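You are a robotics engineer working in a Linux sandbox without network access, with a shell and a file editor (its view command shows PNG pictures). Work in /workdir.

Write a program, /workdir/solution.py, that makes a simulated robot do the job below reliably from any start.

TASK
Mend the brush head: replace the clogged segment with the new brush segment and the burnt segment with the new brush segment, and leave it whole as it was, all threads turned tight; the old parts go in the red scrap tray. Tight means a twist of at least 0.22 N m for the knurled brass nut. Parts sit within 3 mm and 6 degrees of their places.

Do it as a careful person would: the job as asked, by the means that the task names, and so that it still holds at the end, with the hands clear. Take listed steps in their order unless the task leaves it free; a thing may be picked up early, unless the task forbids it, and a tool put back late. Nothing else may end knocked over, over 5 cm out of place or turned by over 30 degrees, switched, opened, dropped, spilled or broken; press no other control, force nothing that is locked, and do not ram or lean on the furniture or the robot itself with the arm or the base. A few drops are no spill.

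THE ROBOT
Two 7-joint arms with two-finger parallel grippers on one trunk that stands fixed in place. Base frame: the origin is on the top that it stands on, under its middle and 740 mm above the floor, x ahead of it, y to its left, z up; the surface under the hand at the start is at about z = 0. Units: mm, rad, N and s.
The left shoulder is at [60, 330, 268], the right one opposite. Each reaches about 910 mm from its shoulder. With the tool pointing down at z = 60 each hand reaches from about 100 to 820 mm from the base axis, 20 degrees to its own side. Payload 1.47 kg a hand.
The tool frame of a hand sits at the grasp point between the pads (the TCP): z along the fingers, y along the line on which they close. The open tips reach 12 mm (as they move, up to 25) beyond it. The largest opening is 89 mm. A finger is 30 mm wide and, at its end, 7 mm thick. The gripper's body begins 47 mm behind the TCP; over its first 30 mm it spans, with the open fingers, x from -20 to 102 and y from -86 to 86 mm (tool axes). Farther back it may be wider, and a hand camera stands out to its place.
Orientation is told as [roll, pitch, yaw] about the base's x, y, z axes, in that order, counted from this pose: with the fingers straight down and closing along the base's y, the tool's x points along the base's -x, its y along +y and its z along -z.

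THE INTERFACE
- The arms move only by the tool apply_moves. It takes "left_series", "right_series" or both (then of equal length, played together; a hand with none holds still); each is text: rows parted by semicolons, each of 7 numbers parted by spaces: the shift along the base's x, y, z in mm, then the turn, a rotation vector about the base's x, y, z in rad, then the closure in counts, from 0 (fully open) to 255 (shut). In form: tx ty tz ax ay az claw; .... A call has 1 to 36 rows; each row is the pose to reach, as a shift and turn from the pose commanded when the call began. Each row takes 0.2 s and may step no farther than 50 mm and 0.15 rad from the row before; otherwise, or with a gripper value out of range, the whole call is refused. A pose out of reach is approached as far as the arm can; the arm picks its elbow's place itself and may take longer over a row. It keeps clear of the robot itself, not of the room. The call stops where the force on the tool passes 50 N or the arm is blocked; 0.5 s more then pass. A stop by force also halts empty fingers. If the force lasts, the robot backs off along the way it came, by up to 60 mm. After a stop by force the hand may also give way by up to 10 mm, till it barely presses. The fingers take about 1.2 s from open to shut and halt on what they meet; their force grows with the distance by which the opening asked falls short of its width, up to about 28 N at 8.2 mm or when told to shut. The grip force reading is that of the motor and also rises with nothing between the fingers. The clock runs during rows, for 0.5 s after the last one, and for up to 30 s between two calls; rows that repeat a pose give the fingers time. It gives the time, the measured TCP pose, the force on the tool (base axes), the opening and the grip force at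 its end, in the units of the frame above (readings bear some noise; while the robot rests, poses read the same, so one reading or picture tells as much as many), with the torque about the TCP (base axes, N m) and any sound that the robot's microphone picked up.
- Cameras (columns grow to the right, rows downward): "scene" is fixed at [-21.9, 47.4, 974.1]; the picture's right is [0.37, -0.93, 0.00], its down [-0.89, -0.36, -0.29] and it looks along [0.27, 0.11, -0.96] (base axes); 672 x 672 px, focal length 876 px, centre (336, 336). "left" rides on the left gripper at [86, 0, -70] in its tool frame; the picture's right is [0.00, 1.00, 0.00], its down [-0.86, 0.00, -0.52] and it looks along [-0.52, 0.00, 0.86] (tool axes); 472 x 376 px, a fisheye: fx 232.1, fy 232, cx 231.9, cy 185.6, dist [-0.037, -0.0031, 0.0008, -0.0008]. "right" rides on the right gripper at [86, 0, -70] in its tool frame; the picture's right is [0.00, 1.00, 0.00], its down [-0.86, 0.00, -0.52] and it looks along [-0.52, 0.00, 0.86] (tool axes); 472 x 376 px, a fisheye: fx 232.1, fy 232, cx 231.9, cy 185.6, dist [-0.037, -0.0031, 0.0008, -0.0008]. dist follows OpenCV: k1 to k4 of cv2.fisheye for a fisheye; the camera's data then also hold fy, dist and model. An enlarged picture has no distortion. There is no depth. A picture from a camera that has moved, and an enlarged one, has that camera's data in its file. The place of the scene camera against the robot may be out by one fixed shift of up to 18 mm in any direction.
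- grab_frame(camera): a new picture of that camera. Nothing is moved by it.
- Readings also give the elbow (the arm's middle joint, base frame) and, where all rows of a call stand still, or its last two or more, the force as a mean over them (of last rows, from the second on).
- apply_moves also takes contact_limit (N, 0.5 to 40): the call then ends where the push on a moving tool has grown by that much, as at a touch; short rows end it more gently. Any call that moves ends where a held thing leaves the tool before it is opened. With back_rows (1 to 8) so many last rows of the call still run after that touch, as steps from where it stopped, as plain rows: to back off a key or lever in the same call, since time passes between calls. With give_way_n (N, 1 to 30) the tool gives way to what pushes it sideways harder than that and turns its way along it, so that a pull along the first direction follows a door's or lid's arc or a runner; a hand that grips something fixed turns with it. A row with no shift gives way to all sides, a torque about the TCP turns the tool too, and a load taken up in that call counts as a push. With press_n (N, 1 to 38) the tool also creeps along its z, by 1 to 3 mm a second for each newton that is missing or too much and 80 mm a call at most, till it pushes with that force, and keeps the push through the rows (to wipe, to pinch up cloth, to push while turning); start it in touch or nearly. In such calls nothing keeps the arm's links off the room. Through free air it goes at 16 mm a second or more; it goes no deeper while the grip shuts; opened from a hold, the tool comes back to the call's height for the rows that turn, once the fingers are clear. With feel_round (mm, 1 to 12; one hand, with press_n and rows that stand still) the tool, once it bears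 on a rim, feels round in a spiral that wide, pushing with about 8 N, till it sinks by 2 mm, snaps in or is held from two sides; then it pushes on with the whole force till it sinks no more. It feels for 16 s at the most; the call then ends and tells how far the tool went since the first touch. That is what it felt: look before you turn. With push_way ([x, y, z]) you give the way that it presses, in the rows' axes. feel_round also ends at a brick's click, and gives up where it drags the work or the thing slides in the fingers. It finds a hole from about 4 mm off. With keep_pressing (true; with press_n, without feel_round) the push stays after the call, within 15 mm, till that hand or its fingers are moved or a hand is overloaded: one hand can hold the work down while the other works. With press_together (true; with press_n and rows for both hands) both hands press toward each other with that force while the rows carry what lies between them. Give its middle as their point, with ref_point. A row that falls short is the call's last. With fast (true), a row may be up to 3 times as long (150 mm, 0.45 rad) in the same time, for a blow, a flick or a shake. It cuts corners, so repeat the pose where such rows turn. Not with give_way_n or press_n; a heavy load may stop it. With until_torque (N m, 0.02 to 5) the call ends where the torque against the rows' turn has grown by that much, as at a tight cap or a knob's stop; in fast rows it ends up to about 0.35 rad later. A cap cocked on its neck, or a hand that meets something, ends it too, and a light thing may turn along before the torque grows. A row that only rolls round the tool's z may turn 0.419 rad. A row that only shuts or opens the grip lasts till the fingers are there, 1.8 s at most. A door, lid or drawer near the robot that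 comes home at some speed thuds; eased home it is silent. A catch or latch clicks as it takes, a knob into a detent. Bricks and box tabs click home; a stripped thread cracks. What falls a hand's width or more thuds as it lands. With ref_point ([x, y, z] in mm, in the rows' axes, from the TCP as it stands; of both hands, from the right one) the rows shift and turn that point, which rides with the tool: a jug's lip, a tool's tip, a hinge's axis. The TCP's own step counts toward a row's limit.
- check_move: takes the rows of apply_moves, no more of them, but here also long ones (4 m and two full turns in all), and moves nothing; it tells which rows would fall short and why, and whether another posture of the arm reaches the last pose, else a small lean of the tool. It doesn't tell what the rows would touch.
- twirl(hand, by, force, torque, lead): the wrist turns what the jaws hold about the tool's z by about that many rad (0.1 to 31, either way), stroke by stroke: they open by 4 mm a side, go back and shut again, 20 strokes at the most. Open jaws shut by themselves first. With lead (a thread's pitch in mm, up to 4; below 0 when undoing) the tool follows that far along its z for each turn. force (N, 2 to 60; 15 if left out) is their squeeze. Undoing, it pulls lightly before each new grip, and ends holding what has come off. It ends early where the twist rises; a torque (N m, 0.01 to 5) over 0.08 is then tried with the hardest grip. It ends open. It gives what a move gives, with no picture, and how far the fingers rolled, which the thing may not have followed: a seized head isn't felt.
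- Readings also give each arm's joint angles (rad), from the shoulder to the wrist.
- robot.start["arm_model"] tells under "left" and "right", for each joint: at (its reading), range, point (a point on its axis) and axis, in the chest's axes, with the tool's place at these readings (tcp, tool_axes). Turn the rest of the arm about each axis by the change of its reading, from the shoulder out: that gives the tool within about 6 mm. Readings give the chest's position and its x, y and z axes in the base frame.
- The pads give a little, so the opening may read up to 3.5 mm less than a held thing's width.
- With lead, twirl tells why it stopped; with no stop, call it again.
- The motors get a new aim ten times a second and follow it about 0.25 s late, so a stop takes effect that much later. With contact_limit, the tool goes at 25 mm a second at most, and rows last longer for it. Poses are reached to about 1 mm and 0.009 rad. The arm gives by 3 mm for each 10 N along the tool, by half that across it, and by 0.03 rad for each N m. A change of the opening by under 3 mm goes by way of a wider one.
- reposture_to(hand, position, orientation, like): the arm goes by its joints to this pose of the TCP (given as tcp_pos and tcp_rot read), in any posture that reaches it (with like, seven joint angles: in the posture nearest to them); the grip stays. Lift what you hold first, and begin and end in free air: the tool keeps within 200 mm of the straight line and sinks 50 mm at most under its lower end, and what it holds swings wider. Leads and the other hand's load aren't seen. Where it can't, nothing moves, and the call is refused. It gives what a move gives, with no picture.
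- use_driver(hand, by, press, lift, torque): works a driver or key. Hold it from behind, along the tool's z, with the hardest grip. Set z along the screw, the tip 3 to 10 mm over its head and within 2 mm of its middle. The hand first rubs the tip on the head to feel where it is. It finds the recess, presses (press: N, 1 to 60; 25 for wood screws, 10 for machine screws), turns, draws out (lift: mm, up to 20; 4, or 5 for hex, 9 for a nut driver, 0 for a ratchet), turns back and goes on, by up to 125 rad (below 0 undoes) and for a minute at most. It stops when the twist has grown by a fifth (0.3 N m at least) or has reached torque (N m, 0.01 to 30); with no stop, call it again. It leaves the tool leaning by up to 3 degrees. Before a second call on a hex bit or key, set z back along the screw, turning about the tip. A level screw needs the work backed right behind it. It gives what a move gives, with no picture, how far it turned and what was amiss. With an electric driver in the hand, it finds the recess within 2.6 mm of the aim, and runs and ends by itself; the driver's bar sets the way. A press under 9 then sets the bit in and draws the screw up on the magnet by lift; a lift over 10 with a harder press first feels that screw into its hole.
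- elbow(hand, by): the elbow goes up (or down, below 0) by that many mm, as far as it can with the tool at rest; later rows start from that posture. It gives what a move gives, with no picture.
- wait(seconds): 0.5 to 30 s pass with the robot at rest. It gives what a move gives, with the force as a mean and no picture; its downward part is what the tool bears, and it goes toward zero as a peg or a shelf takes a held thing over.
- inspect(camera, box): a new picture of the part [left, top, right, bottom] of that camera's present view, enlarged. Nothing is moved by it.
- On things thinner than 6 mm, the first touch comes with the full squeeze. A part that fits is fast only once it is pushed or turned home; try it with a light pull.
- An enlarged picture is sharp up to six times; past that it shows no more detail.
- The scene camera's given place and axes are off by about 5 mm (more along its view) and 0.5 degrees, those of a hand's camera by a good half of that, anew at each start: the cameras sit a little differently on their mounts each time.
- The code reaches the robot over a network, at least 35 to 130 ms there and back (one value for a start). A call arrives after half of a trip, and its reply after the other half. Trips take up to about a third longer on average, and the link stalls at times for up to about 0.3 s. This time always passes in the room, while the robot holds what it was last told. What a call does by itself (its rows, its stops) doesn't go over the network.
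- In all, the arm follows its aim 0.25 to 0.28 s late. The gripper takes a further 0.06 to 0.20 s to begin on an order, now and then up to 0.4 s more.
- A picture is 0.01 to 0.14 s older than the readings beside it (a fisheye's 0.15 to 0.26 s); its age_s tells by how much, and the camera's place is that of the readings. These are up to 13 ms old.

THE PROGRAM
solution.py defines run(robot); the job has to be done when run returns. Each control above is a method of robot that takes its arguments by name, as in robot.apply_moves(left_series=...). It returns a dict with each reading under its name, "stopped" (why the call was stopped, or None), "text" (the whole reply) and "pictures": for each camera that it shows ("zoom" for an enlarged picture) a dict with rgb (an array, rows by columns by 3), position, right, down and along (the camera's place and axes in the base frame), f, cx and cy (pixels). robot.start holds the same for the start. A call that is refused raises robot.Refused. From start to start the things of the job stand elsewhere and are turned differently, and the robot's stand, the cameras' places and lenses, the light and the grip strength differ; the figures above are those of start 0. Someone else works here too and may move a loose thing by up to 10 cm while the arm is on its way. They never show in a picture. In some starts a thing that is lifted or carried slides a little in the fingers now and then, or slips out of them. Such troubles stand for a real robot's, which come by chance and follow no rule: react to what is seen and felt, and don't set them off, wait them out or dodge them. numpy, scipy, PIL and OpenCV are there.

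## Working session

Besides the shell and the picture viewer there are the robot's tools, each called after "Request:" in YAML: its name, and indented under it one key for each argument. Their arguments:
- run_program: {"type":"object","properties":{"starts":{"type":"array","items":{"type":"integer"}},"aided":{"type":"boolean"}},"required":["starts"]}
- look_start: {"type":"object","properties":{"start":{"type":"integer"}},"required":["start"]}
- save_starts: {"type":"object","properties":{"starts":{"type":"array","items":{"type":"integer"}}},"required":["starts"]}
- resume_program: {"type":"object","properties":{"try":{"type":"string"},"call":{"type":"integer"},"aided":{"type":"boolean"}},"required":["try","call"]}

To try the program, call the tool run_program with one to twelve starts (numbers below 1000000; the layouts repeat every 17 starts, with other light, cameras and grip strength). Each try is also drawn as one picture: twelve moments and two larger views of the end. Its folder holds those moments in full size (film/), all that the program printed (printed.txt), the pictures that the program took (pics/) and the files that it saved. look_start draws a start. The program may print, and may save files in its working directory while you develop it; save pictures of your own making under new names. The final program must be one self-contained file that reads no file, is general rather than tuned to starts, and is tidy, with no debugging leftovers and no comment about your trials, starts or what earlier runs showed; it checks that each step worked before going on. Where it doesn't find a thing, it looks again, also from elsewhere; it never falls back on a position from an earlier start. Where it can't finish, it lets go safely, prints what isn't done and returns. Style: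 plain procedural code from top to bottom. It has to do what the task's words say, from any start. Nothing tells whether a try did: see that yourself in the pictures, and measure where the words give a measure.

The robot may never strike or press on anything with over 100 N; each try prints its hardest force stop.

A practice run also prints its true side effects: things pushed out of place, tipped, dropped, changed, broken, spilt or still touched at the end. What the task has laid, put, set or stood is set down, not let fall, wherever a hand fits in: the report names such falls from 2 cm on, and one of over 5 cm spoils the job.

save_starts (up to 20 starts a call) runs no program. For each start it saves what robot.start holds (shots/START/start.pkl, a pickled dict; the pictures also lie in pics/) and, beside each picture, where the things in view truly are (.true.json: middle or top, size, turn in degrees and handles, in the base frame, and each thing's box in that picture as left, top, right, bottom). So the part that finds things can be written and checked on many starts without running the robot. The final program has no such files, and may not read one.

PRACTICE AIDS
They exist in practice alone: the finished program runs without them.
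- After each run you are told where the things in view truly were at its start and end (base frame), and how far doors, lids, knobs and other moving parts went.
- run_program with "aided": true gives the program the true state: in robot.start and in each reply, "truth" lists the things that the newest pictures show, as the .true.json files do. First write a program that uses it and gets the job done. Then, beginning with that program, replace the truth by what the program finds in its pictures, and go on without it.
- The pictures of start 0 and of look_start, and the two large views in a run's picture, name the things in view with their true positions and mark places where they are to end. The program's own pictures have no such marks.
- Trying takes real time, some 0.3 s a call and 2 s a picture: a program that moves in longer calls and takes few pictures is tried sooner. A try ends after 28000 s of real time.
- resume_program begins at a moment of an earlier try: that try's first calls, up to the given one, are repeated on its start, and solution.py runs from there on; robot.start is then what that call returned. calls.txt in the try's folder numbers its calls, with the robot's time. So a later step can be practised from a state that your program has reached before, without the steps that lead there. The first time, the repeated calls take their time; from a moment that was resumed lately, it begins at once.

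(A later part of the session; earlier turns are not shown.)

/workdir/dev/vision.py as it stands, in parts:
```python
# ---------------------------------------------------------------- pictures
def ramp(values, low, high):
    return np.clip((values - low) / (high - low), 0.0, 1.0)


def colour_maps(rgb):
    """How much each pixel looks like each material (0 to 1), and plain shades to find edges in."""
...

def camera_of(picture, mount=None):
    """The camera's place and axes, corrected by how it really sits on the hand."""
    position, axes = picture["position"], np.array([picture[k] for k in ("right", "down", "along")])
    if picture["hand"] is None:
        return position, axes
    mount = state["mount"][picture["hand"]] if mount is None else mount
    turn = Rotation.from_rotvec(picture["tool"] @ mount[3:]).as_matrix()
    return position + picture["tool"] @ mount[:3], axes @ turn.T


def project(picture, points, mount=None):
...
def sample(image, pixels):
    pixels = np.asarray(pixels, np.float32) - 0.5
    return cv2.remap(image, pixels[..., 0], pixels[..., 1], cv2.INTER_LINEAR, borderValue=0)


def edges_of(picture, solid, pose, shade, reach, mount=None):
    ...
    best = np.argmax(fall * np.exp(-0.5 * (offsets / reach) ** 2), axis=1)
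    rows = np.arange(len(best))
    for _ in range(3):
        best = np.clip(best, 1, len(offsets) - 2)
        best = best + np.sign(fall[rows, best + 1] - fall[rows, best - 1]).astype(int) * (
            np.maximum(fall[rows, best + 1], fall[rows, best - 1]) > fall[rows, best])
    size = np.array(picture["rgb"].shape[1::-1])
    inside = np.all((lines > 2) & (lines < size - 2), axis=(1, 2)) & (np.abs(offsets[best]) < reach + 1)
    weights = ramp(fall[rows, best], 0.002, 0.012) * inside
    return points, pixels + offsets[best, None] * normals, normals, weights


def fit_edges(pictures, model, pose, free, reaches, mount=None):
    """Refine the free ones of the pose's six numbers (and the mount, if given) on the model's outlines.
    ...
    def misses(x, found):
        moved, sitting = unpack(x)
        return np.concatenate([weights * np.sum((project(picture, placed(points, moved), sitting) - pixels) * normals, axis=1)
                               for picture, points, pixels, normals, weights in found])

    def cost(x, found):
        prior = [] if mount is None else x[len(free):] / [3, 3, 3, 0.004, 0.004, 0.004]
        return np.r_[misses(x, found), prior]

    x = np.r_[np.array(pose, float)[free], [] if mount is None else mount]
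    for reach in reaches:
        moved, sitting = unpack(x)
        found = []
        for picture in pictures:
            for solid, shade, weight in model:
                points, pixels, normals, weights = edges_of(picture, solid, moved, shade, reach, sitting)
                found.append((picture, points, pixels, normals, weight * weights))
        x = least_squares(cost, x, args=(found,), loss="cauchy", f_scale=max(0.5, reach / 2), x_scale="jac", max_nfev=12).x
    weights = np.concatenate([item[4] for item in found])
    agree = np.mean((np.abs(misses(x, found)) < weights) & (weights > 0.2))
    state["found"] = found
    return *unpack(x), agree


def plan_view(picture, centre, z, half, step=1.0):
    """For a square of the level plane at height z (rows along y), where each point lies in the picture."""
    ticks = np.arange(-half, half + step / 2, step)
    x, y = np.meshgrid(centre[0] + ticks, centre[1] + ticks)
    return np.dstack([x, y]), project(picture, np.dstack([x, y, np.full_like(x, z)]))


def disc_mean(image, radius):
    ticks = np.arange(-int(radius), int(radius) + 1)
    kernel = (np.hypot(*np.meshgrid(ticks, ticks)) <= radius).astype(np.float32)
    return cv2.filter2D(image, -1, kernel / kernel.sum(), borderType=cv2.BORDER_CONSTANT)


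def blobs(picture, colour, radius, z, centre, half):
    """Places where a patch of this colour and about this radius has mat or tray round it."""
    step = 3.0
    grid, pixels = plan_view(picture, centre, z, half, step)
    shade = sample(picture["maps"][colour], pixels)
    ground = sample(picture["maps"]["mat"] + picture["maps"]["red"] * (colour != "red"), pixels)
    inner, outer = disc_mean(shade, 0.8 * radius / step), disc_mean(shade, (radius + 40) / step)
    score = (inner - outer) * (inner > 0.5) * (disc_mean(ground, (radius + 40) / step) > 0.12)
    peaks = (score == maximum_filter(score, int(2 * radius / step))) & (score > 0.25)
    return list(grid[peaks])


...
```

```bash
cd /workdir && cp dev/motion.py dev/motion_old.py && cat > dev/head.py <<'EOF'
"""Mend the brush head.

The nut, the washer and the clamp disc come off and are laid aside; the clogged and the burnt segment are
changed for the two spare ones and go into the scrap tray; disc, washer and nut go back, and the nut is turned
tight. A pose is [x, y, z, roll, pitch, yaw] in the base frame; a part's pose is that of the middle of its
underside (for a segment: under its bristles, with x pointing from toe to heel).
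"""
import cv2
import numpy as np
from scipy.ndimage import distance_transform_edt, gaussian_filter1d
from scipy.optimize import least_squares
from scipy.spatial.transform import Rotation

state = {}


class Trouble(Exception):
    """A step cannot be finished."""


class Dropped(Trouble):
    """The part in the hand has slipped out."""


# ---------------------------------------------------------------- geometry
def wrap(angle):
    return (angle + np.pi) % (2 * np.pi) - np.pi


def unit(angle):
    return np.array([np.cos(angle), np.sin(angle)])


def gap(a, b):
    return np.linalg.norm(np.asarray(a[:2]) - b[:2])


def at(xy, z, yaw=0.0, pitch=0.0):
    return np.array([xy[0], xy[1], z, 0.0, pitch, yaw])


def at_height(pose, z):
    return np.r_[pose[:2], z, pose[3:]]


def turn_of(angles):
    return Rotation.from_euler("xyz", angles).as_matrix()


def frame(pose):
    return np.r_[np.c_[turn_of(pose[3:]), pose[:3]], [[0, 0, 0, 1]]]


def pose_of(matrix):
    return np.r_[matrix[:3, 3], Rotation.from_matrix(matrix[:3, :3]).as_euler("xyz")]


def placed(points, pose):
    return points @ turn_of(pose[3:]).T + pose[:3]


def ring(radius, *heights):
    return np.array([[*radius * unit(a), z] for z in heights for a in np.arange(72) * np.pi / 36])


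def brick(x0, x1, y0, y1, *heights):
    return np.array([[x, y, z] for x in (x0, x1) for y in (y0, y1) for z in heights], float)


# ---------------------------------------------------------------- the parts (mm)
NUT = np.r_[ring(17, 5, 15), ring(16, 4, 16)]
WASHER = np.r_[ring(14, 0.6, 7.4), ring(13.4, 0, 8)]
DISC, HUB = ring(48.4, 2.2, 4.7), ring(20, 0, 18)
FOOT, BLOCK = brick(-28, 16, -17, 17, 1, 8), brick(-16, 16, -17, 17, 8, 18)
BRISTLES = brick(-15.5, 15.5, -15.5, 15.5, 18, 52)
TRAY = np.r_[brick(-85, 85, -65, 65, 35), brick(-77, 77, -57, 57, 0)]
TRAY_WALLS = [brick(-85, 85, y - 4, y + 4, 35) for y in (-61, 61)] + [brick(x - 4, x + 4, -65, 65, 35) for x in (-81, 81)]
PLATTER_TOP, POCKET_FLOOR, STUD_TOP, BRISTLE_TOP, TRAY_FLOOR = 52.0, 46.0, 89.0, 99.0, 4.0
PLATTER, POCKET = ring(88.6, PLATTER_TOP), brick(-29.5, 17.5, -18.5, 18.5, PLATTER_TOP)
POCKET_RADIUS, THREAD_PITCH, TIGHT_TWIST = 66.0, 1.5, 0.22

# pieces: convex solids with their colours; edge: the shade its outline shows in; width: between the pads;
# hold: the TCP over its underside; home: its underside's height on the head.
SEGMENT = {"round": False, "radius": 33, "top": 53, "width": 32, "hold": 47.0, "home": POCKET_FLOOR}
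KINDS = {
    "brass nut": {"pieces": [(NUT, "brass")], "edge": "redness", "round": True,
                  "radius": 17, "top": 16, "width": 33, "hold": 27.5, "home": 80.0},
    "washer": {"pieces": [(WASHER, "grey")], "edge": "redness", "round": True,
               "radius": 14, "top": 8, "width": 28, "hold": 26.8, "home": 72.0},
    "clamp disc": {"pieces": [(DISC, "blue"), (HUB, "blue")], "edge": "blueness", "round": True,
                   "radius": 49, "top": 18, "width": 39, "hold": 32.0, "home": 54.0},
    "new segment": {"pieces": [(BRISTLES, "orange"), (BLOCK, "dark"), (FOOT, "dark")], **SEGMENT},
    "clogged segment": {"pieces": [(BRISTLES, "grey"), (BLOCK, "grey"), (FOOT, "grey")], **SEGMENT},
    "burnt segment": {"pieces": [(BRISTLES, "grey"), (BLOCK, "grey"), (FOOT, "grey")], **SEGMENT},
}


def new_part(name, pose, place):
    """place is "head", "bench", "hand" or "tray"; "known" says whether the pose is good enough to grip by."""
    part = {**KINDS[name], "name": name, "pose": pose, "place": place, "known": place == "head"}
    state["parts"].append(part)
    return part


def pocket_pose(index):
    yaw = state["head"][5] + index * np.pi / 3
    return at(state["head"][:2] + POCKET_RADIUS * unit(yaw), POCKET_FLOOR, yaw)


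def hand_solids(opening):
    """The fingers, then the camera and the wrist, in the frame of a hand's pose (the camera is at -x)."""
    fingers = [brick(-15, 15, side * opening / 2, side * (opening / 2 + thickness), low, high)
               for side in (-1, 1) for thickness, low, high in ((8, -24.5, 0), (16, -6, 20), (40, 20, 50))]
    return fingers + [brick(-102, -75, -20, 20, 55), brick(-48, 30, -40, 40, 55), ring(55, 150, 270)]


EOF
cat > dev/motion.py <<'EOF'
# ---------------------------------------------------------------- moving the hand at work
SHOULDER = {"left": np.array([60.0, 330.0]), "right": np.array([60.0, -330.0])}
OTHER = {"left": "right", "right": "left"}
MIRROR = {"left": 1.0, "right": -1.0}
FULL_OPENING, NEAR_REACH, FAR_REACH, TRAVEL_HEIGHT, WRIST_RANGE = 89.0, 210.0, 695.0, 162.0, 2.5


def reading(name):
    return np.array(state["reply"][f"{state['hand']}_{name}"], float)


def measured():
    return np.r_[reading("tcp_pos"), reading("tcp_rot")]


def aim():
    return state["aim"][state["hand"]]


def set_aim(pose):
    state["aim"][state["hand"]] = np.array(pose, float)


def bearing(xy, hand=None):
    x, y = xy[:2] - SHOULDER[hand or state["hand"]]
    return np.arctan2(y, x)


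def span(xy, hand=None):
    return gap(xy, SHOULDER[hand or state["hand"]])


def wrist(pose, hand=None):
    """The last joint's angle at a pose; 0 has the camera on the side away from the shoulder."""
    return wrap(pose[5] - bearing(pose, hand) + np.pi)


def with_wrist(xy, z, angle):
    return at(xy, z, bearing(xy) + np.pi + angle)


def series(poses):
    rows, last = [], np.zeros(3)
    for pose in poses:
        turn = Rotation.from_matrix(turn_of(pose[3:]) @ turn_of(aim()[3:]).T).as_rotvec()
        axis = turn / max(np.linalg.norm(turn), 1e-9)
        last = turn + 2 * np.pi * round((last - turn) @ axis / (2 * np.pi)) * axis
        numbers = " ".join(f"{v:.4f}" for v in np.r_[pose[:3] - aim()[:3], last])
        rows.append(f"{numbers} {state['claw'][state['hand']]}")
    return {f"{state['hand']}_series": "; ".join(rows)}


def pause(seconds=0.5):
    state["reply"] = state["robot"].wait(seconds=seconds)


def play(poses, **options):
    """Send the hand through the poses; returns why it stopped early, or None."""
    while len(poses):
        count = 1
        while count < min(36, len(poses)) and abs(poses[count][5] - poses[0][5]) < 2.6:
            count += 1
        origin, batch, poses = aim(), poses[:count], poses[count:]
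        state["reply"] = state["robot"].apply_moves(**series(batch), **options)
        stop = state["reply"]["stopped"] or ("out of reach" if "out of reach" in state["reply"]["text"] else None)
        if stop and "contact_limit" in options:
            set_aim(at_height(origin, measured()[2]))
        else:
            set_aim(measured() if stop or "press_n" in options else batch[-1])
        if state["held"] and (reading("opening") < state["held"]["width"] - 8 or "left the" in (stop or "")):
            raise Dropped(f"the {state['held']['name']} slipped out of the fingers")
        if stop:
            return stop
    return None


def path(start, goal, shares):
    """Poses between two poses, round the arm's own foot and within the wrist's range."""
    first, last = wrist(start), wrist(goal)
    if start is aim():
        joint = MIRROR[state["hand"]] * reading("joint angles")[6]
        first = joint + wrap(first - joint)
    if abs(last) > 2.9 and abs(wrap(last - first)) < 0.5:
        last = first + wrap(last - first)
    change = goal - start
    change[5] = last - first + wrap(bearing(goal) - bearing(start))
    nearest = min(span(start), span(goal), 300.0)
    poses = [start + share * change for share in shares]
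    for pose in poses:
        pose[:2] = SHOULDER[state["hand"]] + unit(bearing(pose)) * max(span(pose), nearest)
    return poses


def move(goal, step=22.0):
    """An eased move through free air."""
    change = path(aim(), goal, [1.0])[0] - aim()
    count = 3 + int(max(np.linalg.norm(change[:3]) / step, np.linalg.norm(change[3:]) / 0.075))
    s = np.minimum(np.arange(1, count + 2) / count, 1)
    stop = play(path(aim(), goal, s ** 3 * (10 - 15 * s + 6 * s * s)))
    if stop:
        raise Trouble(f"the {state['hand']} hand was stopped on its way: {stop}")
    drift = measured() - aim()
    set_aim(aim() + 0.25 * np.r_[drift[:3], wrap(drift[3:])])


def move_z(z, step=22.0):
    move(at_height(aim(), z), step)


def rise(z=TRAVEL_HEIGHT):
    if aim()[2] < z - 3:
        move_z(z, 14.0)


def settle(goal, tolerance=0.4):
    """Nudge the hand until it reads the place asked for."""
    for _ in range(8):
        error = goal[:3] - measured()[:3]
        if np.linalg.norm(error * [1, 1, 0.5]) < tolerance:
            break
        play([aim() + np.r_[0.6 * error, 0, 0, 0]])


def feel(z, limit=4.0, slow=np.inf):
    """Go straight up or down to z, slowly over the last `slow` mm; True if a touch ended the move."""
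    way, left, poses = np.sign(z - aim()[2]), abs(z - aim()[2]), []
    while left > 0:
        left = max(0.0, left - (2.0 if left <= slow else 5.0))
        poses.append(at_height(aim(), z - way * left))
    return bool(play(poses, contact_limit=limit))


def feel_round():
    """Slide the held part about under a light push until it sinks in."""
    play([aim()] * 3, press_n=10, feel_round=4)
    play([aim() + [0, 0, 2, 0, 0, 0]] * 2)


def jaws(opening):
    claw = int(round(255 * (1 - opening / FULL_OPENING)))
    if claw != state["claw"][state["hand"]]:
        state["claw"][state["hand"]] = claw
        play([aim()] * 2)


def reachable(goals):
    poses, start = [], aim()
    for goal in goals:
        poses += path(start, goal, np.linspace(0, 1, 8)[1:])
        start = poses[-1]
    return "fall short" not in state["robot"].check_move(**series(poses))["text"]


def swing(direction, radius, z, joint=0.0):
    """Go by the joints to a pose with the elbow straight above the arm's line."""
    hand = state["hand"]
    like = [-MIRROR[hand] * direction, -0.3, 0.0, 1.9, 0.0, 1.6, MIRROR[hand] * joint]
    goal = at(SHOULDER[hand] + radius * unit(direction), z, wrap(joint + direction - np.pi))
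    state["reply"] = state["robot"].reposture_to(
        hand=hand, position=goal[:3].tolist(), orientation=goal[3:].tolist(), like=like)
    set_aim(measured() if state["reply"]["stopped"] else goal)
    if state["reply"]["stopped"]:
        raise Trouble(f"the {hand} arm was stopped on its way: {state['reply']['stopped']}")


def take_turn(hand):
    """Draw the other arm out of the way and bring this one over the bench."""
    head = state["head"]
    state["hand"] = OTHER[hand]
    rise(400)
    if span(head) < 290:
        swing(MIRROR[state["hand"]] * 2.77, 450, 400)
    else:
        swing(bearing(head), 220, 540, MIRROR[state["hand"]] * 1.5)
    state["hand"] = hand
    rise(400)
    swing(bearing(head), np.clip(span(head) - 60, 280, 500), 420, -np.pi / 2)


EOF
python3 - <<'EOF'
s=open('/workdir/dev/vision.py').read()
a=s.index('def camera_of'); 
s=s[:a]+'''def prepared(picture, hand=None):
    """The picture with its colour maps; what a hand's own fingers hide counts as unseen."""
    picture = {**picture, "hand": hand, "maps": colour_maps(picture["rgb"])}
    seen = np.ones(picture["rgb"].shape[:2], np.float32)
    if hand:
        pose = np.r_[state["reply"][f"{hand}_tcp_pos"], state["reply"][f"{hand}_tcp_rot"]]
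        picture["tool"] = turn_of(pose[3:])
        for solid in hand_solids(state["reply"][f"{hand}_opening"])[:6]:
            pixels = project(picture, placed(solid, pose))
            cv2.fillConvexPoly(seen, cv2.convexHull(pixels.astype(np.int32)), 0.0)
    for colour in COLOURS:
        picture["maps"][colour] *= seen
    picture["maps"]["seen"] = seen
    return picture


def photo(camera=None):
    camera = camera or state["hand"]
    picture = state["robot"].grab_frame(camera=camera)["pictures"][camera]
    return prepared(picture, None if camera == "scene" else camera)


def close_up(point, radius):
    """An enlarged picture by the hand at work that shows about `radius` mm round the point."""
    hand = state["hand"]
    lens = {**state["robot"].start["pictures"][hand], "hand": None}
    then = np.r_[state["robot"].start[f"{hand}_tcp_pos"], state["robot"].start[f"{hand}_tcp_rot"]]
    point = (frame(then) @ np.linalg.inv(frame(measured())) @ np.r_[point[:3], 1])[:3]
    half = int(np.clip(lens["f"] * np.arctan(radius / np.linalg.norm(point - lens["position"])), 45, 130))
    size = np.array(lens["rgb"].shape[1::-1])
    x, y = np.clip(project(lens, point), half, size - half).astype(int).tolist()
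    reply = state["robot"].inspect(camera=hand, box=[x - half, y - half, x + half, y + half])
    return prepared(reply["pictures"]["zoom"], hand)


'''+s[a:]
s=s.replace('''def ramp(values''','''COLOURS = ("mat", "red", "orange", "brass", "blue", "grey", "dark")


def ramp(values''')
s=s.replace('''    weights = ramp(fall[rows, best], 0.002, 0.012) * inside
''','''    weights = ramp(fall[rows, best], 0.002, 0.012) * inside * sample(picture["maps"]["seen"], lines).min(axis=1)
''')
s=s.replace('''    def cost(x, found):
        prior = [] if mount is None else x[len(free):] / [3, 3, 3, 0.004, 0.004, 0.004]
        return np.r_[misses(x, found), prior]
''','''    def cost(x, found, scale):
        prior = [] if mount is None else x[len(free):] / [3, 3, 3, 0.005, 0.005, 0.005]
        return np.r_[scale * np.arctan(misses(x, found) / scale), prior]
''')
s=s.replace('''least_squares(cost, x, args=(found,), loss="cauchy", f_scale=max(0.5, reach / 2), x_scale="jac", max_nfev=12).x''','''least_squares(cost, x, args=(found, max(0.8, reach)), x_scale="jac", max_nfev=12).x''')
s=s.replace('''    state["found"] = found
''','')
a=s.index('def blobs')
s=s[:a]+'''def peaks(score, grid, least, apart):
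    """The best places of a score, best first, each at least `apart` mm from the others."""
    found, score = [], score.copy()
    while score.max() > least and len(found) < 12:
        near = np.linalg.norm(grid - grid.reshape(-1, 2)[score.argmax()], axis=2) < apart
        found.append(grid[near & (score > 0.9 * score.max())].mean(axis=0))
        score[near] = 0
    return found


def blobs(picture, colour, radius, z, centre, half):
    """Places where a patch of this colour and about this radius has mat or tray round it."""
    step = 3.0
    grid, pixels = plan_view(picture, centre, z, half, step)
    shade = sample(picture["maps"][colour], pixels)
    ground = sample(picture["maps"]["mat"] + picture["maps"]["red"] * (colour != "red"), pixels)
    inner, outer = disc_mean(shade, 0.8 * radius / step), disc_mean(shade, (radius + 40) / step)
    score = (inner - outer) * (inner > 0.5) * (disc_mean(ground, (radius + 40) / step) > 0.12)
    return peaks(score, grid, 0.25, 2 * radius)


def match(picture, pieces, xy, turns, slack=16):
    """The resting pose near xy whose outline and colours fit the picture best, and how well (1 at best)."""
    corners = np.concatenate([solid for solid, _ in pieces])
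    eye = camera_of(picture)[0]
    z = 0.5 * corners[:, 2].max()
    size = int(np.linalg.norm(corners - [0, 0, z], axis=1).max() * 1.5) + 6
    _, pixels = plan_view(picture, xy, z, size + slack)
    view = {name: sample(picture["maps"][name], pixels) for name in (*COLOURS, "seen")}
    evidence = {colour: 1.3 * view[colour] - 0.3 * view["seen"] - 0.7 * view["mat"] for _, colour in pieces}
    best = (-np.inf,)
    for turn in turns:
        turned = placed(corners, np.r_[0, 0, 0, turn])
        middle = (turned.min(axis=0) + turned.max(axis=0))[:2] / 2
        pose = np.r_[xy - middle, -turned[:, 2].min() if any(turn[:2]) else 0.0, turn]
        masks = {colour: np.zeros((2 * size + 1,) * 2, np.float32) for colour in evidence}
        for solid, colour in sorted(pieces, key=lambda piece: placed(piece[0], pose)[:, 2].mean()):
            rays = placed(solid, pose) - eye
            flat = eye[:2] + rays[:, :2] * (z - eye[2]) / rays[:, 2:] - xy + size
            hull = cv2.convexHull(np.round(flat * 16).astype(np.int32))
            for name, mask in masks.items():
                cv2.fillConvexPoly(mask, hull, float(name == colour), shift=4)
        score = sum(cv2.matchTemplate(evidence[name], mask, cv2.TM_CCORR) for name, mask in masks.items())
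        _, top, _, (x, y) = cv2.minMaxLoc(score)
        if top > best[0]:
            best = (top, pose + [x - slack, y - slack, 0, 0, 0, 0], sum(masks.values()), x, y)
    top, pose, body, x, y = best
    halo = cv2.dilate(body, np.ones((13, 13))) > cv2.dilate(body, np.ones((5, 5)))
    spill = view[pieces[0][1]][y:y + len(body), x:x + len(body)][halo].mean()
    return pose, top / body.sum() - spill


'''
open('/workdir/dev/vision.py','w').write(s)
EOF
cat > dev/find.py <<'EOF'
# ---------------------------------------------------------------- finding things
YAWS = np.arange(48) * np.pi / 24
ATTITUDES = [(0, 0), (np.pi / 2, 0), (-np.pi / 2, 0), (0, np.pi / 2), (0, -1.3), (np.pi, 0)]


def find_head(pictures):
    """The middle of the blue disc that has orange bristles round it, or None."""
    best, place = 0.25, None
    for picture in pictures:
        grid, low = plan_view(picture, (300, 0), 58, 600, 4.0)
        _, high = plan_view(picture, (300, 0), 85, 600, 4.0)
        blue, orange = sample(picture["maps"]["blue"], low), sample(picture["maps"]["orange"], high)
        score = (disc_mean(blue, 48 / 4) - disc_mean(blue, 110 / 4)) * (disc_mean(orange, 88 / 4) > 0.08)
        if score.max() > best:
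            best, place = score.max(), peaks(score, grid, 0.25, 100)[0]
    return place


def bristle_tops(picture, name, yaws):
    """The mean of a colour map over the bristles' tops at these places round the head."""
    patch = np.array([[POCKET_RADIUS + x, y, BRISTLE_TOP - 3] for x in range(-10, 11, 4) for y in range(-10, 11, 4)])
    return np.array([sample(picture["maps"][name], project(picture, placed(patch, at(state["head"], 0, yaw)))[None]).mean()
                     for yaw in yaws])


def find_old_segments(pictures):
    """Find how the head is turned; returns the pockets of the clogged (grey) and the burnt (black) segment."""
    yaws = np.arange(120) * np.pi / 60
    orange = sum(bristle_tops(picture, "orange", yaws) for picture in pictures)
    state["head"][5] = np.angle(np.sum(orange * np.exp(6j * yaws))) / 6
    yaws = state["head"][5] + np.arange(6) * np.pi / 3
    orange, value = (np.mean([bristle_tops(picture, name, yaws) for picture in pictures], axis=0) for name in ("orange", "value"))
    old = [index for index in range(6) if orange[index] < 0.3]
    if len(old) != 2:
        raise Trouble(f"{len(old)} worn segments were seen on the head instead of two")
    return sorted(old, key=lambda index: -value[index])


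def find_tray(picture, near, reach):
    """The tray's pose, or None."""
    turns = [(0, 0, yaw) for yaw in np.arange(60) * np.pi / 60]
    for xy in blobs(picture, "red", 60, 25, near, reach)[:3]:
        pose, quality = match(picture, [(TRAY, "red")], xy, turns, 40)
        if quality > 0.45:
            return pose
    return None


def sightings(part, picture, reach):
    """Places near the part's last one that could be it, nearest first; not the head and not another part."""
    colour = part["pieces"][0][1]
    radius, z = (part["radius"], 0.7 * part["top"]) if part["round"] else (17, 32)
    taken = [other["pose"] for other in state["parts"] if other is not part and other["place"] in ("bench", "tray")
             and other["pieces"][0][1] == colour]
    places = [xy for xy in blobs(picture, colour, radius, z, part["pose"], reach)
              if gap(xy, state["head"]) > 95 and all(gap(xy, pose) > 28 for pose in taken)]
    return sorted(places, key=lambda xy: gap(xy, part["pose"]))


def locate(part, picture, reach):
    """Find a loose part in the picture within reach of its last place, and note its pose."""
    turns = [(0, 0, 0)] if part["round"] else [(*attitude, yaw) for attitude in ATTITUDES for yaw in YAWS]
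    for xy in sightings(part, picture, reach)[:4]:
        pose, quality = match(picture, part["pieces"], xy, turns)
        if quality > 0.45:
            if part["round"]:
                pose, _, _ = fit_edges([picture], [(part["pieces"][0][0], part["edge"], 1)], pose, [0, 1], (3, 1.5, 1))
            part["pose"] = pose
            return True
    return False


def upright(part):
    return turn_of(part["pose"][3:])[2, 2] > 0.9


EOF
cat > dev/plan.py <<'EOF'
# ---------------------------------------------------------------- room to work in
MAP_HALF, MAP_STEP = 560.0, 4.0


def cells(points):
    return (np.asarray(points)[..., :2] - state["map_centre"] + MAP_HALF) / MAP_STEP


def stamp(heights, points):
    """Enter a convex solid in a map of heights."""
    mask = np.zeros(heights.shape, np.uint8)
    cv2.fillConvexPoly(mask, cv2.convexHull(np.round(cells(points) * 16).astype(np.int32)), 1, shift=4)
    np.maximum(heights, mask * np.float32(points[:, 2].max()), out=heights)


def map_bench(pictures):
    """Whatever is neither bare mat nor a thing of the job counts as a steep hill, as the leaflet is one."""
    state["map_centre"] = state["head"][:2].copy()
    mat = np.max([sample(picture["maps"]["mat"], plan_view(picture, state["head"], 0, MAP_HALF, MAP_STEP)[1])
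                  for picture in pictures], axis=0)
    stamp(mat, placed(ring(112, 1), state["head"]))
    stamp(mat, placed(brick(-98, 98, -78, 78, 1), state["tray"]))
    for part in state["parts"]:
        if part["place"] == "bench":
            stamp(mat, placed(ring(48, 1), part["pose"]))
    hills = 1.4 * MAP_STEP * (distance_transform_edt(mat < 0.4) - 1)
    state["hills"] = np.maximum(hills, 0).astype(np.float32)


def skyline(ignore=None):
    """A map of how high things stand on the bench, with a margin round them."""
    heights = state["hills"].copy()
    for solid in (PLATTER, ring(83, BRISTLE_TOP)):
        stamp(heights, placed(solid, state["head"]))
    for wall in TRAY_WALLS:
        stamp(heights, placed(wall, state["tray"]))
    for part in state["parts"]:
        if part is not ignore and part["place"] in ("bench", "tray"):
            for solid, _ in part["pieces"]:
                stamp(heights, placed(solid, part["pose"]))
    return cv2.dilate(heights, np.ones((3, 3)))


def overlap(heights, pose, opening):
    """How deep the hand would stick in something at this pose."""
    points = placed(np.concatenate(hand_solids(opening)), pose)
    x, y = np.clip(np.round(cells(points)).astype(int), 0, len(heights) - 1).T
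    return max(0.0, np.max(heights[y, x] - points[:, 2]))


def route_to(pose):
    """Waypoints to the spot over the pose, straight or by way of the head, if the arm can go on to the pose."""
    hover = at_height(pose, max(pose[2], TRAVEL_HEIGHT))
    middle = [np.r_[state["head"][:2], max(aim()[2], hover[2]), end[3:]] for end in (aim(), hover)]
    for route in ([hover], [*middle, hover]):
        if reachable([*route, pose]):
            return route
    return None


def go_to_best(options, opening, ignore=None):
    """Of the options (cost, pose, what for), go over the cheapest that has room and is in reach; returns it."""
    heights, ranked = skyline(ignore), []
    for cost, pose, purpose in options:
        depth, turn = overlap(heights, pose, opening), abs(wrist(pose))
        if depth < 15 and NEAR_REACH < span(pose) < FAR_REACH:
            cost += 0.4 * depth + 1.5 * (turn > WRIST_RANGE) + 0.05 * (turn + abs(wrist(pose) - wrist(aim())))
            ranked.append((cost, pose, purpose))
    rise()
    for _, pose, purpose in sorted(ranked, key=lambda option: option[0])[:24]:
        route = route_to(pose)
        if route:
            for waypoint in route:
                move(waypoint)
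            return pose, purpose
    return None, None


def go_over_head(pose):
    rise()
    route = route_to(pose)
    if not route:
        raise Trouble("the hand cannot reach its place on the head")
    for waypoint in route:
        move(waypoint)


def go_to_view(xy, z, turn=0.0):
    """Bring the camera to where it looks down on xy; `turn` asks for a view from another side."""
    options = [(back / 100 + abs(wrap(yaw - aim()[5] - turn)), at(xy[:2] - back * unit(yaw), z, yaw), None)
               for back in (0, 70, 140) for yaw in aim()[5] + np.arange(8) * np.pi / 4]
    return go_to_best(options, FULL_OPENING)[0] is not None


def free_spots(part, hands):
    """Bare places on the mat for the part, in easy reach of these hands, near the head."""
    heights = skyline(part)
    stamp(heights, placed(TRAY, state["tray"]))
    clearance = MAP_STEP * distance_transform_edt(heights < 1)
    ticks = np.arange(len(heights)) * MAP_STEP - MAP_HALF
    grid = np.dstack(np.meshgrid(ticks, ticks)) + state["map_centre"]
    score = 1000 - np.linalg.norm(grid - state["head"][:2], axis=2)
    score -= 6 * np.maximum(0, part["radius"] + 45 - clearance) + 1000 * (clearance < part["radius"] + 12)
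    for hand, shoulder in SHOULDER.items():
        reach = np.linalg.norm(grid - shoulder, axis=2)
        score -= 3 * (np.maximum(0, 280 - reach) + (hand in hands) * np.maximum(0, reach - 600))
    spots = []
    while score.max() > 0 and len(spots) < 8:
        spots.append((-score.max() / 100, grid.reshape(-1, 2)[score.argmax()]))
        score[np.linalg.norm(grid - spots[-1][1], axis=2) < 50] = 0
    return spots


EOF
cat > dev/job.py <<'EOF'
# ---------------------------------------------------------------- picking up and setting down
def plain_grip(part, yaw=0.0):
    """The hand's frame in the part's frame when it holds it from straight above."""
    return frame(at((0, 0), part["hold"], yaw))


def grips(part):
    """Ways to hold a loose part, as (cost, grip); a segment is best held with the camera on its toe's side."""
    if part["round"]:
        return [(0.0, plain_grip(part, yaw)) for yaw in np.arange(12) * np.pi / 6]
    pads = frame(at((0, 0), 12))
    return [(2.0 * (yaw != 0) + 8 * abs(lean), frame(at((0, 0), part["hold"] - 12, yaw, lean)) @ pads)
            for yaw in np.arange(4) * np.pi / 2 for lean in (0, -0.2, -0.35, 0.25)]


def holding_at(part, pose, grip=None):
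    """Where the hand is when the part in it is at the pose."""
    return pose_of(frame(pose) @ (part["grip"] if grip is None else grip))


def close_on(part, grip):
    """Shut the fingers; True if the part is between them."""
    jaws(0)
    if abs(reading("opening") - part["width"]) > 4:
        jaws(part["width"] + 18)
        return False
    part.update(grip=grip, place="hand")
    state["held"] = part
    return True


def let_go(part, place, pose):
    state["held"] = None
    part.update(place=place, pose=pose, known=True)
    jaws(part["width"] + 17)
    rise()


def search(part):
    """Look for a loose part round its last place: close by first, then from higher up and from other sides."""
    rise()
    jaws(FULL_OPENING)
    for z, turn in ((170, 0.0), (260, np.pi), (380, np.pi / 2), (380, np.pi)):
        if go_to_view(part["pose"], z, turn):
            if z < 200 and locate(part, close_up(np.r_[part["pose"][:2], 25], 130), 120):
                return True
            if locate(part, photo(), 1.3 * z) and go_to_view(part["pose"], 170):
                if locate(part, close_up(np.r_[part["pose"][:2], 25], 110), 50):
                    return True
    return False


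def pick_from_bench(part, hand):
    """Take a loose part, with this hand if it can, else with the other; it is seen anew just before the grip."""
    opening, spoilt = part["width"] + 18, []
    for _ in range(8):
        if state["hand"] != hand:
            take_turn(hand)
        if not part["known"]:
            part["known"] = search(part)
        if part["known"] and not upright(part):
            raise Trouble(f"the {part['name']} lies on its side")
        options = [(cost + 3 * sum(np.allclose(grip, bad) for bad in spoilt), holding_at(part, part["pose"], grip), grip)
                   for cost, grip in grips(part)]
        pose, grip = go_to_best(options, opening, part) if part["known"] else (None, None)
        if pose is None:
            hand = OTHER[hand]
            continue
        jaws(opening)
        move_z(90)
        part["known"] = locate(part, close_up(part["pose"][:3] + [0, 0, part["top"] / 2], 85), 70)
        goal = holding_at(part, part["pose"], grip)
        if not part["known"] or not upright(part) or gap(goal, pose) > 10 or abs(wrap(goal[5] - pose[5])) > 0.3:
            continue
        move(at_height(goal, 90))
        if not feel(goal[2] + 1, 5.0, 8) or measured()[2] < goal[2] + 3:
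            settle(goal)
            if close_on(part, grip):
                return
        spoilt.append(grip)
        part["known"] = False
    raise Trouble(f"the {part['name']} could not be {'picked up' if part['known'] else 'found'}")


def pick_from_head(part):
    grip = plain_grip(part, bearing(part["pose"]) + np.pi if part["round"] else 0.0)
    goal = holding_at(part, part["pose"], grip)
    for _ in range(3):
        go_over_head(goal)
        jaws(part["width"] + 16)
        move_z(BRISTLE_TOP + 30)
        if not feel(goal[2] + 1, 6.0, 8) or measured()[2] < goal[2] + 3:
            settle(goal)
            if close_on(part, grip):
                return
    raise Trouble(f"the {part['name']} could not be gripped on the head")


def lower(part, pose, place):
    """Set the held part down gently at the pose; False if it meets something on the way."""
    goal = holding_at(part, pose)
    move_z(goal[2] + 68)
    feel(goal[2] - 8, 4.0, 24)
    if measured()[2] > goal[2] + 16:
        rise()
        return False
    let_go(part, place, pose)
    return True


def lay_aside(part, next_hand):
    """Set the held part on a free spot, turned so that next_hand can take it with the plain grip."""
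    spots = free_spots(part, (state["hand"], next_hand))
    for _ in range(3):
        options = []
        for cost, xy in spots:
            for yaw in np.arange(12) * np.pi / 6:
                pose = at(xy, 0, yaw)
                awkward = 0 if part["round"] else max(0, abs(wrist(pose, next_hand)) - 1.8)
                awkward += 0 if part["round"] else overlap(skyline(part), holding_at(part, pose, plain_grip(part)), 50)
                options.append((cost + 3 * awkward, holding_at(part, pose), pose))
        _, pose = go_to_best(options, part["width"] + 17, part)
        if pose is None:
            break
        if lower(part, at(pose, 0, 0 if part["round"] else pose[5]), "bench") if not part["round"] else lower_round(part, pose):
            return True
        spots = [(cost, xy) for cost, xy in spots if gap(xy, pose) > 90]
    raise Trouble(f"no free spot was found for the {part['name']}")
EOF
```

```text
(no output)
```

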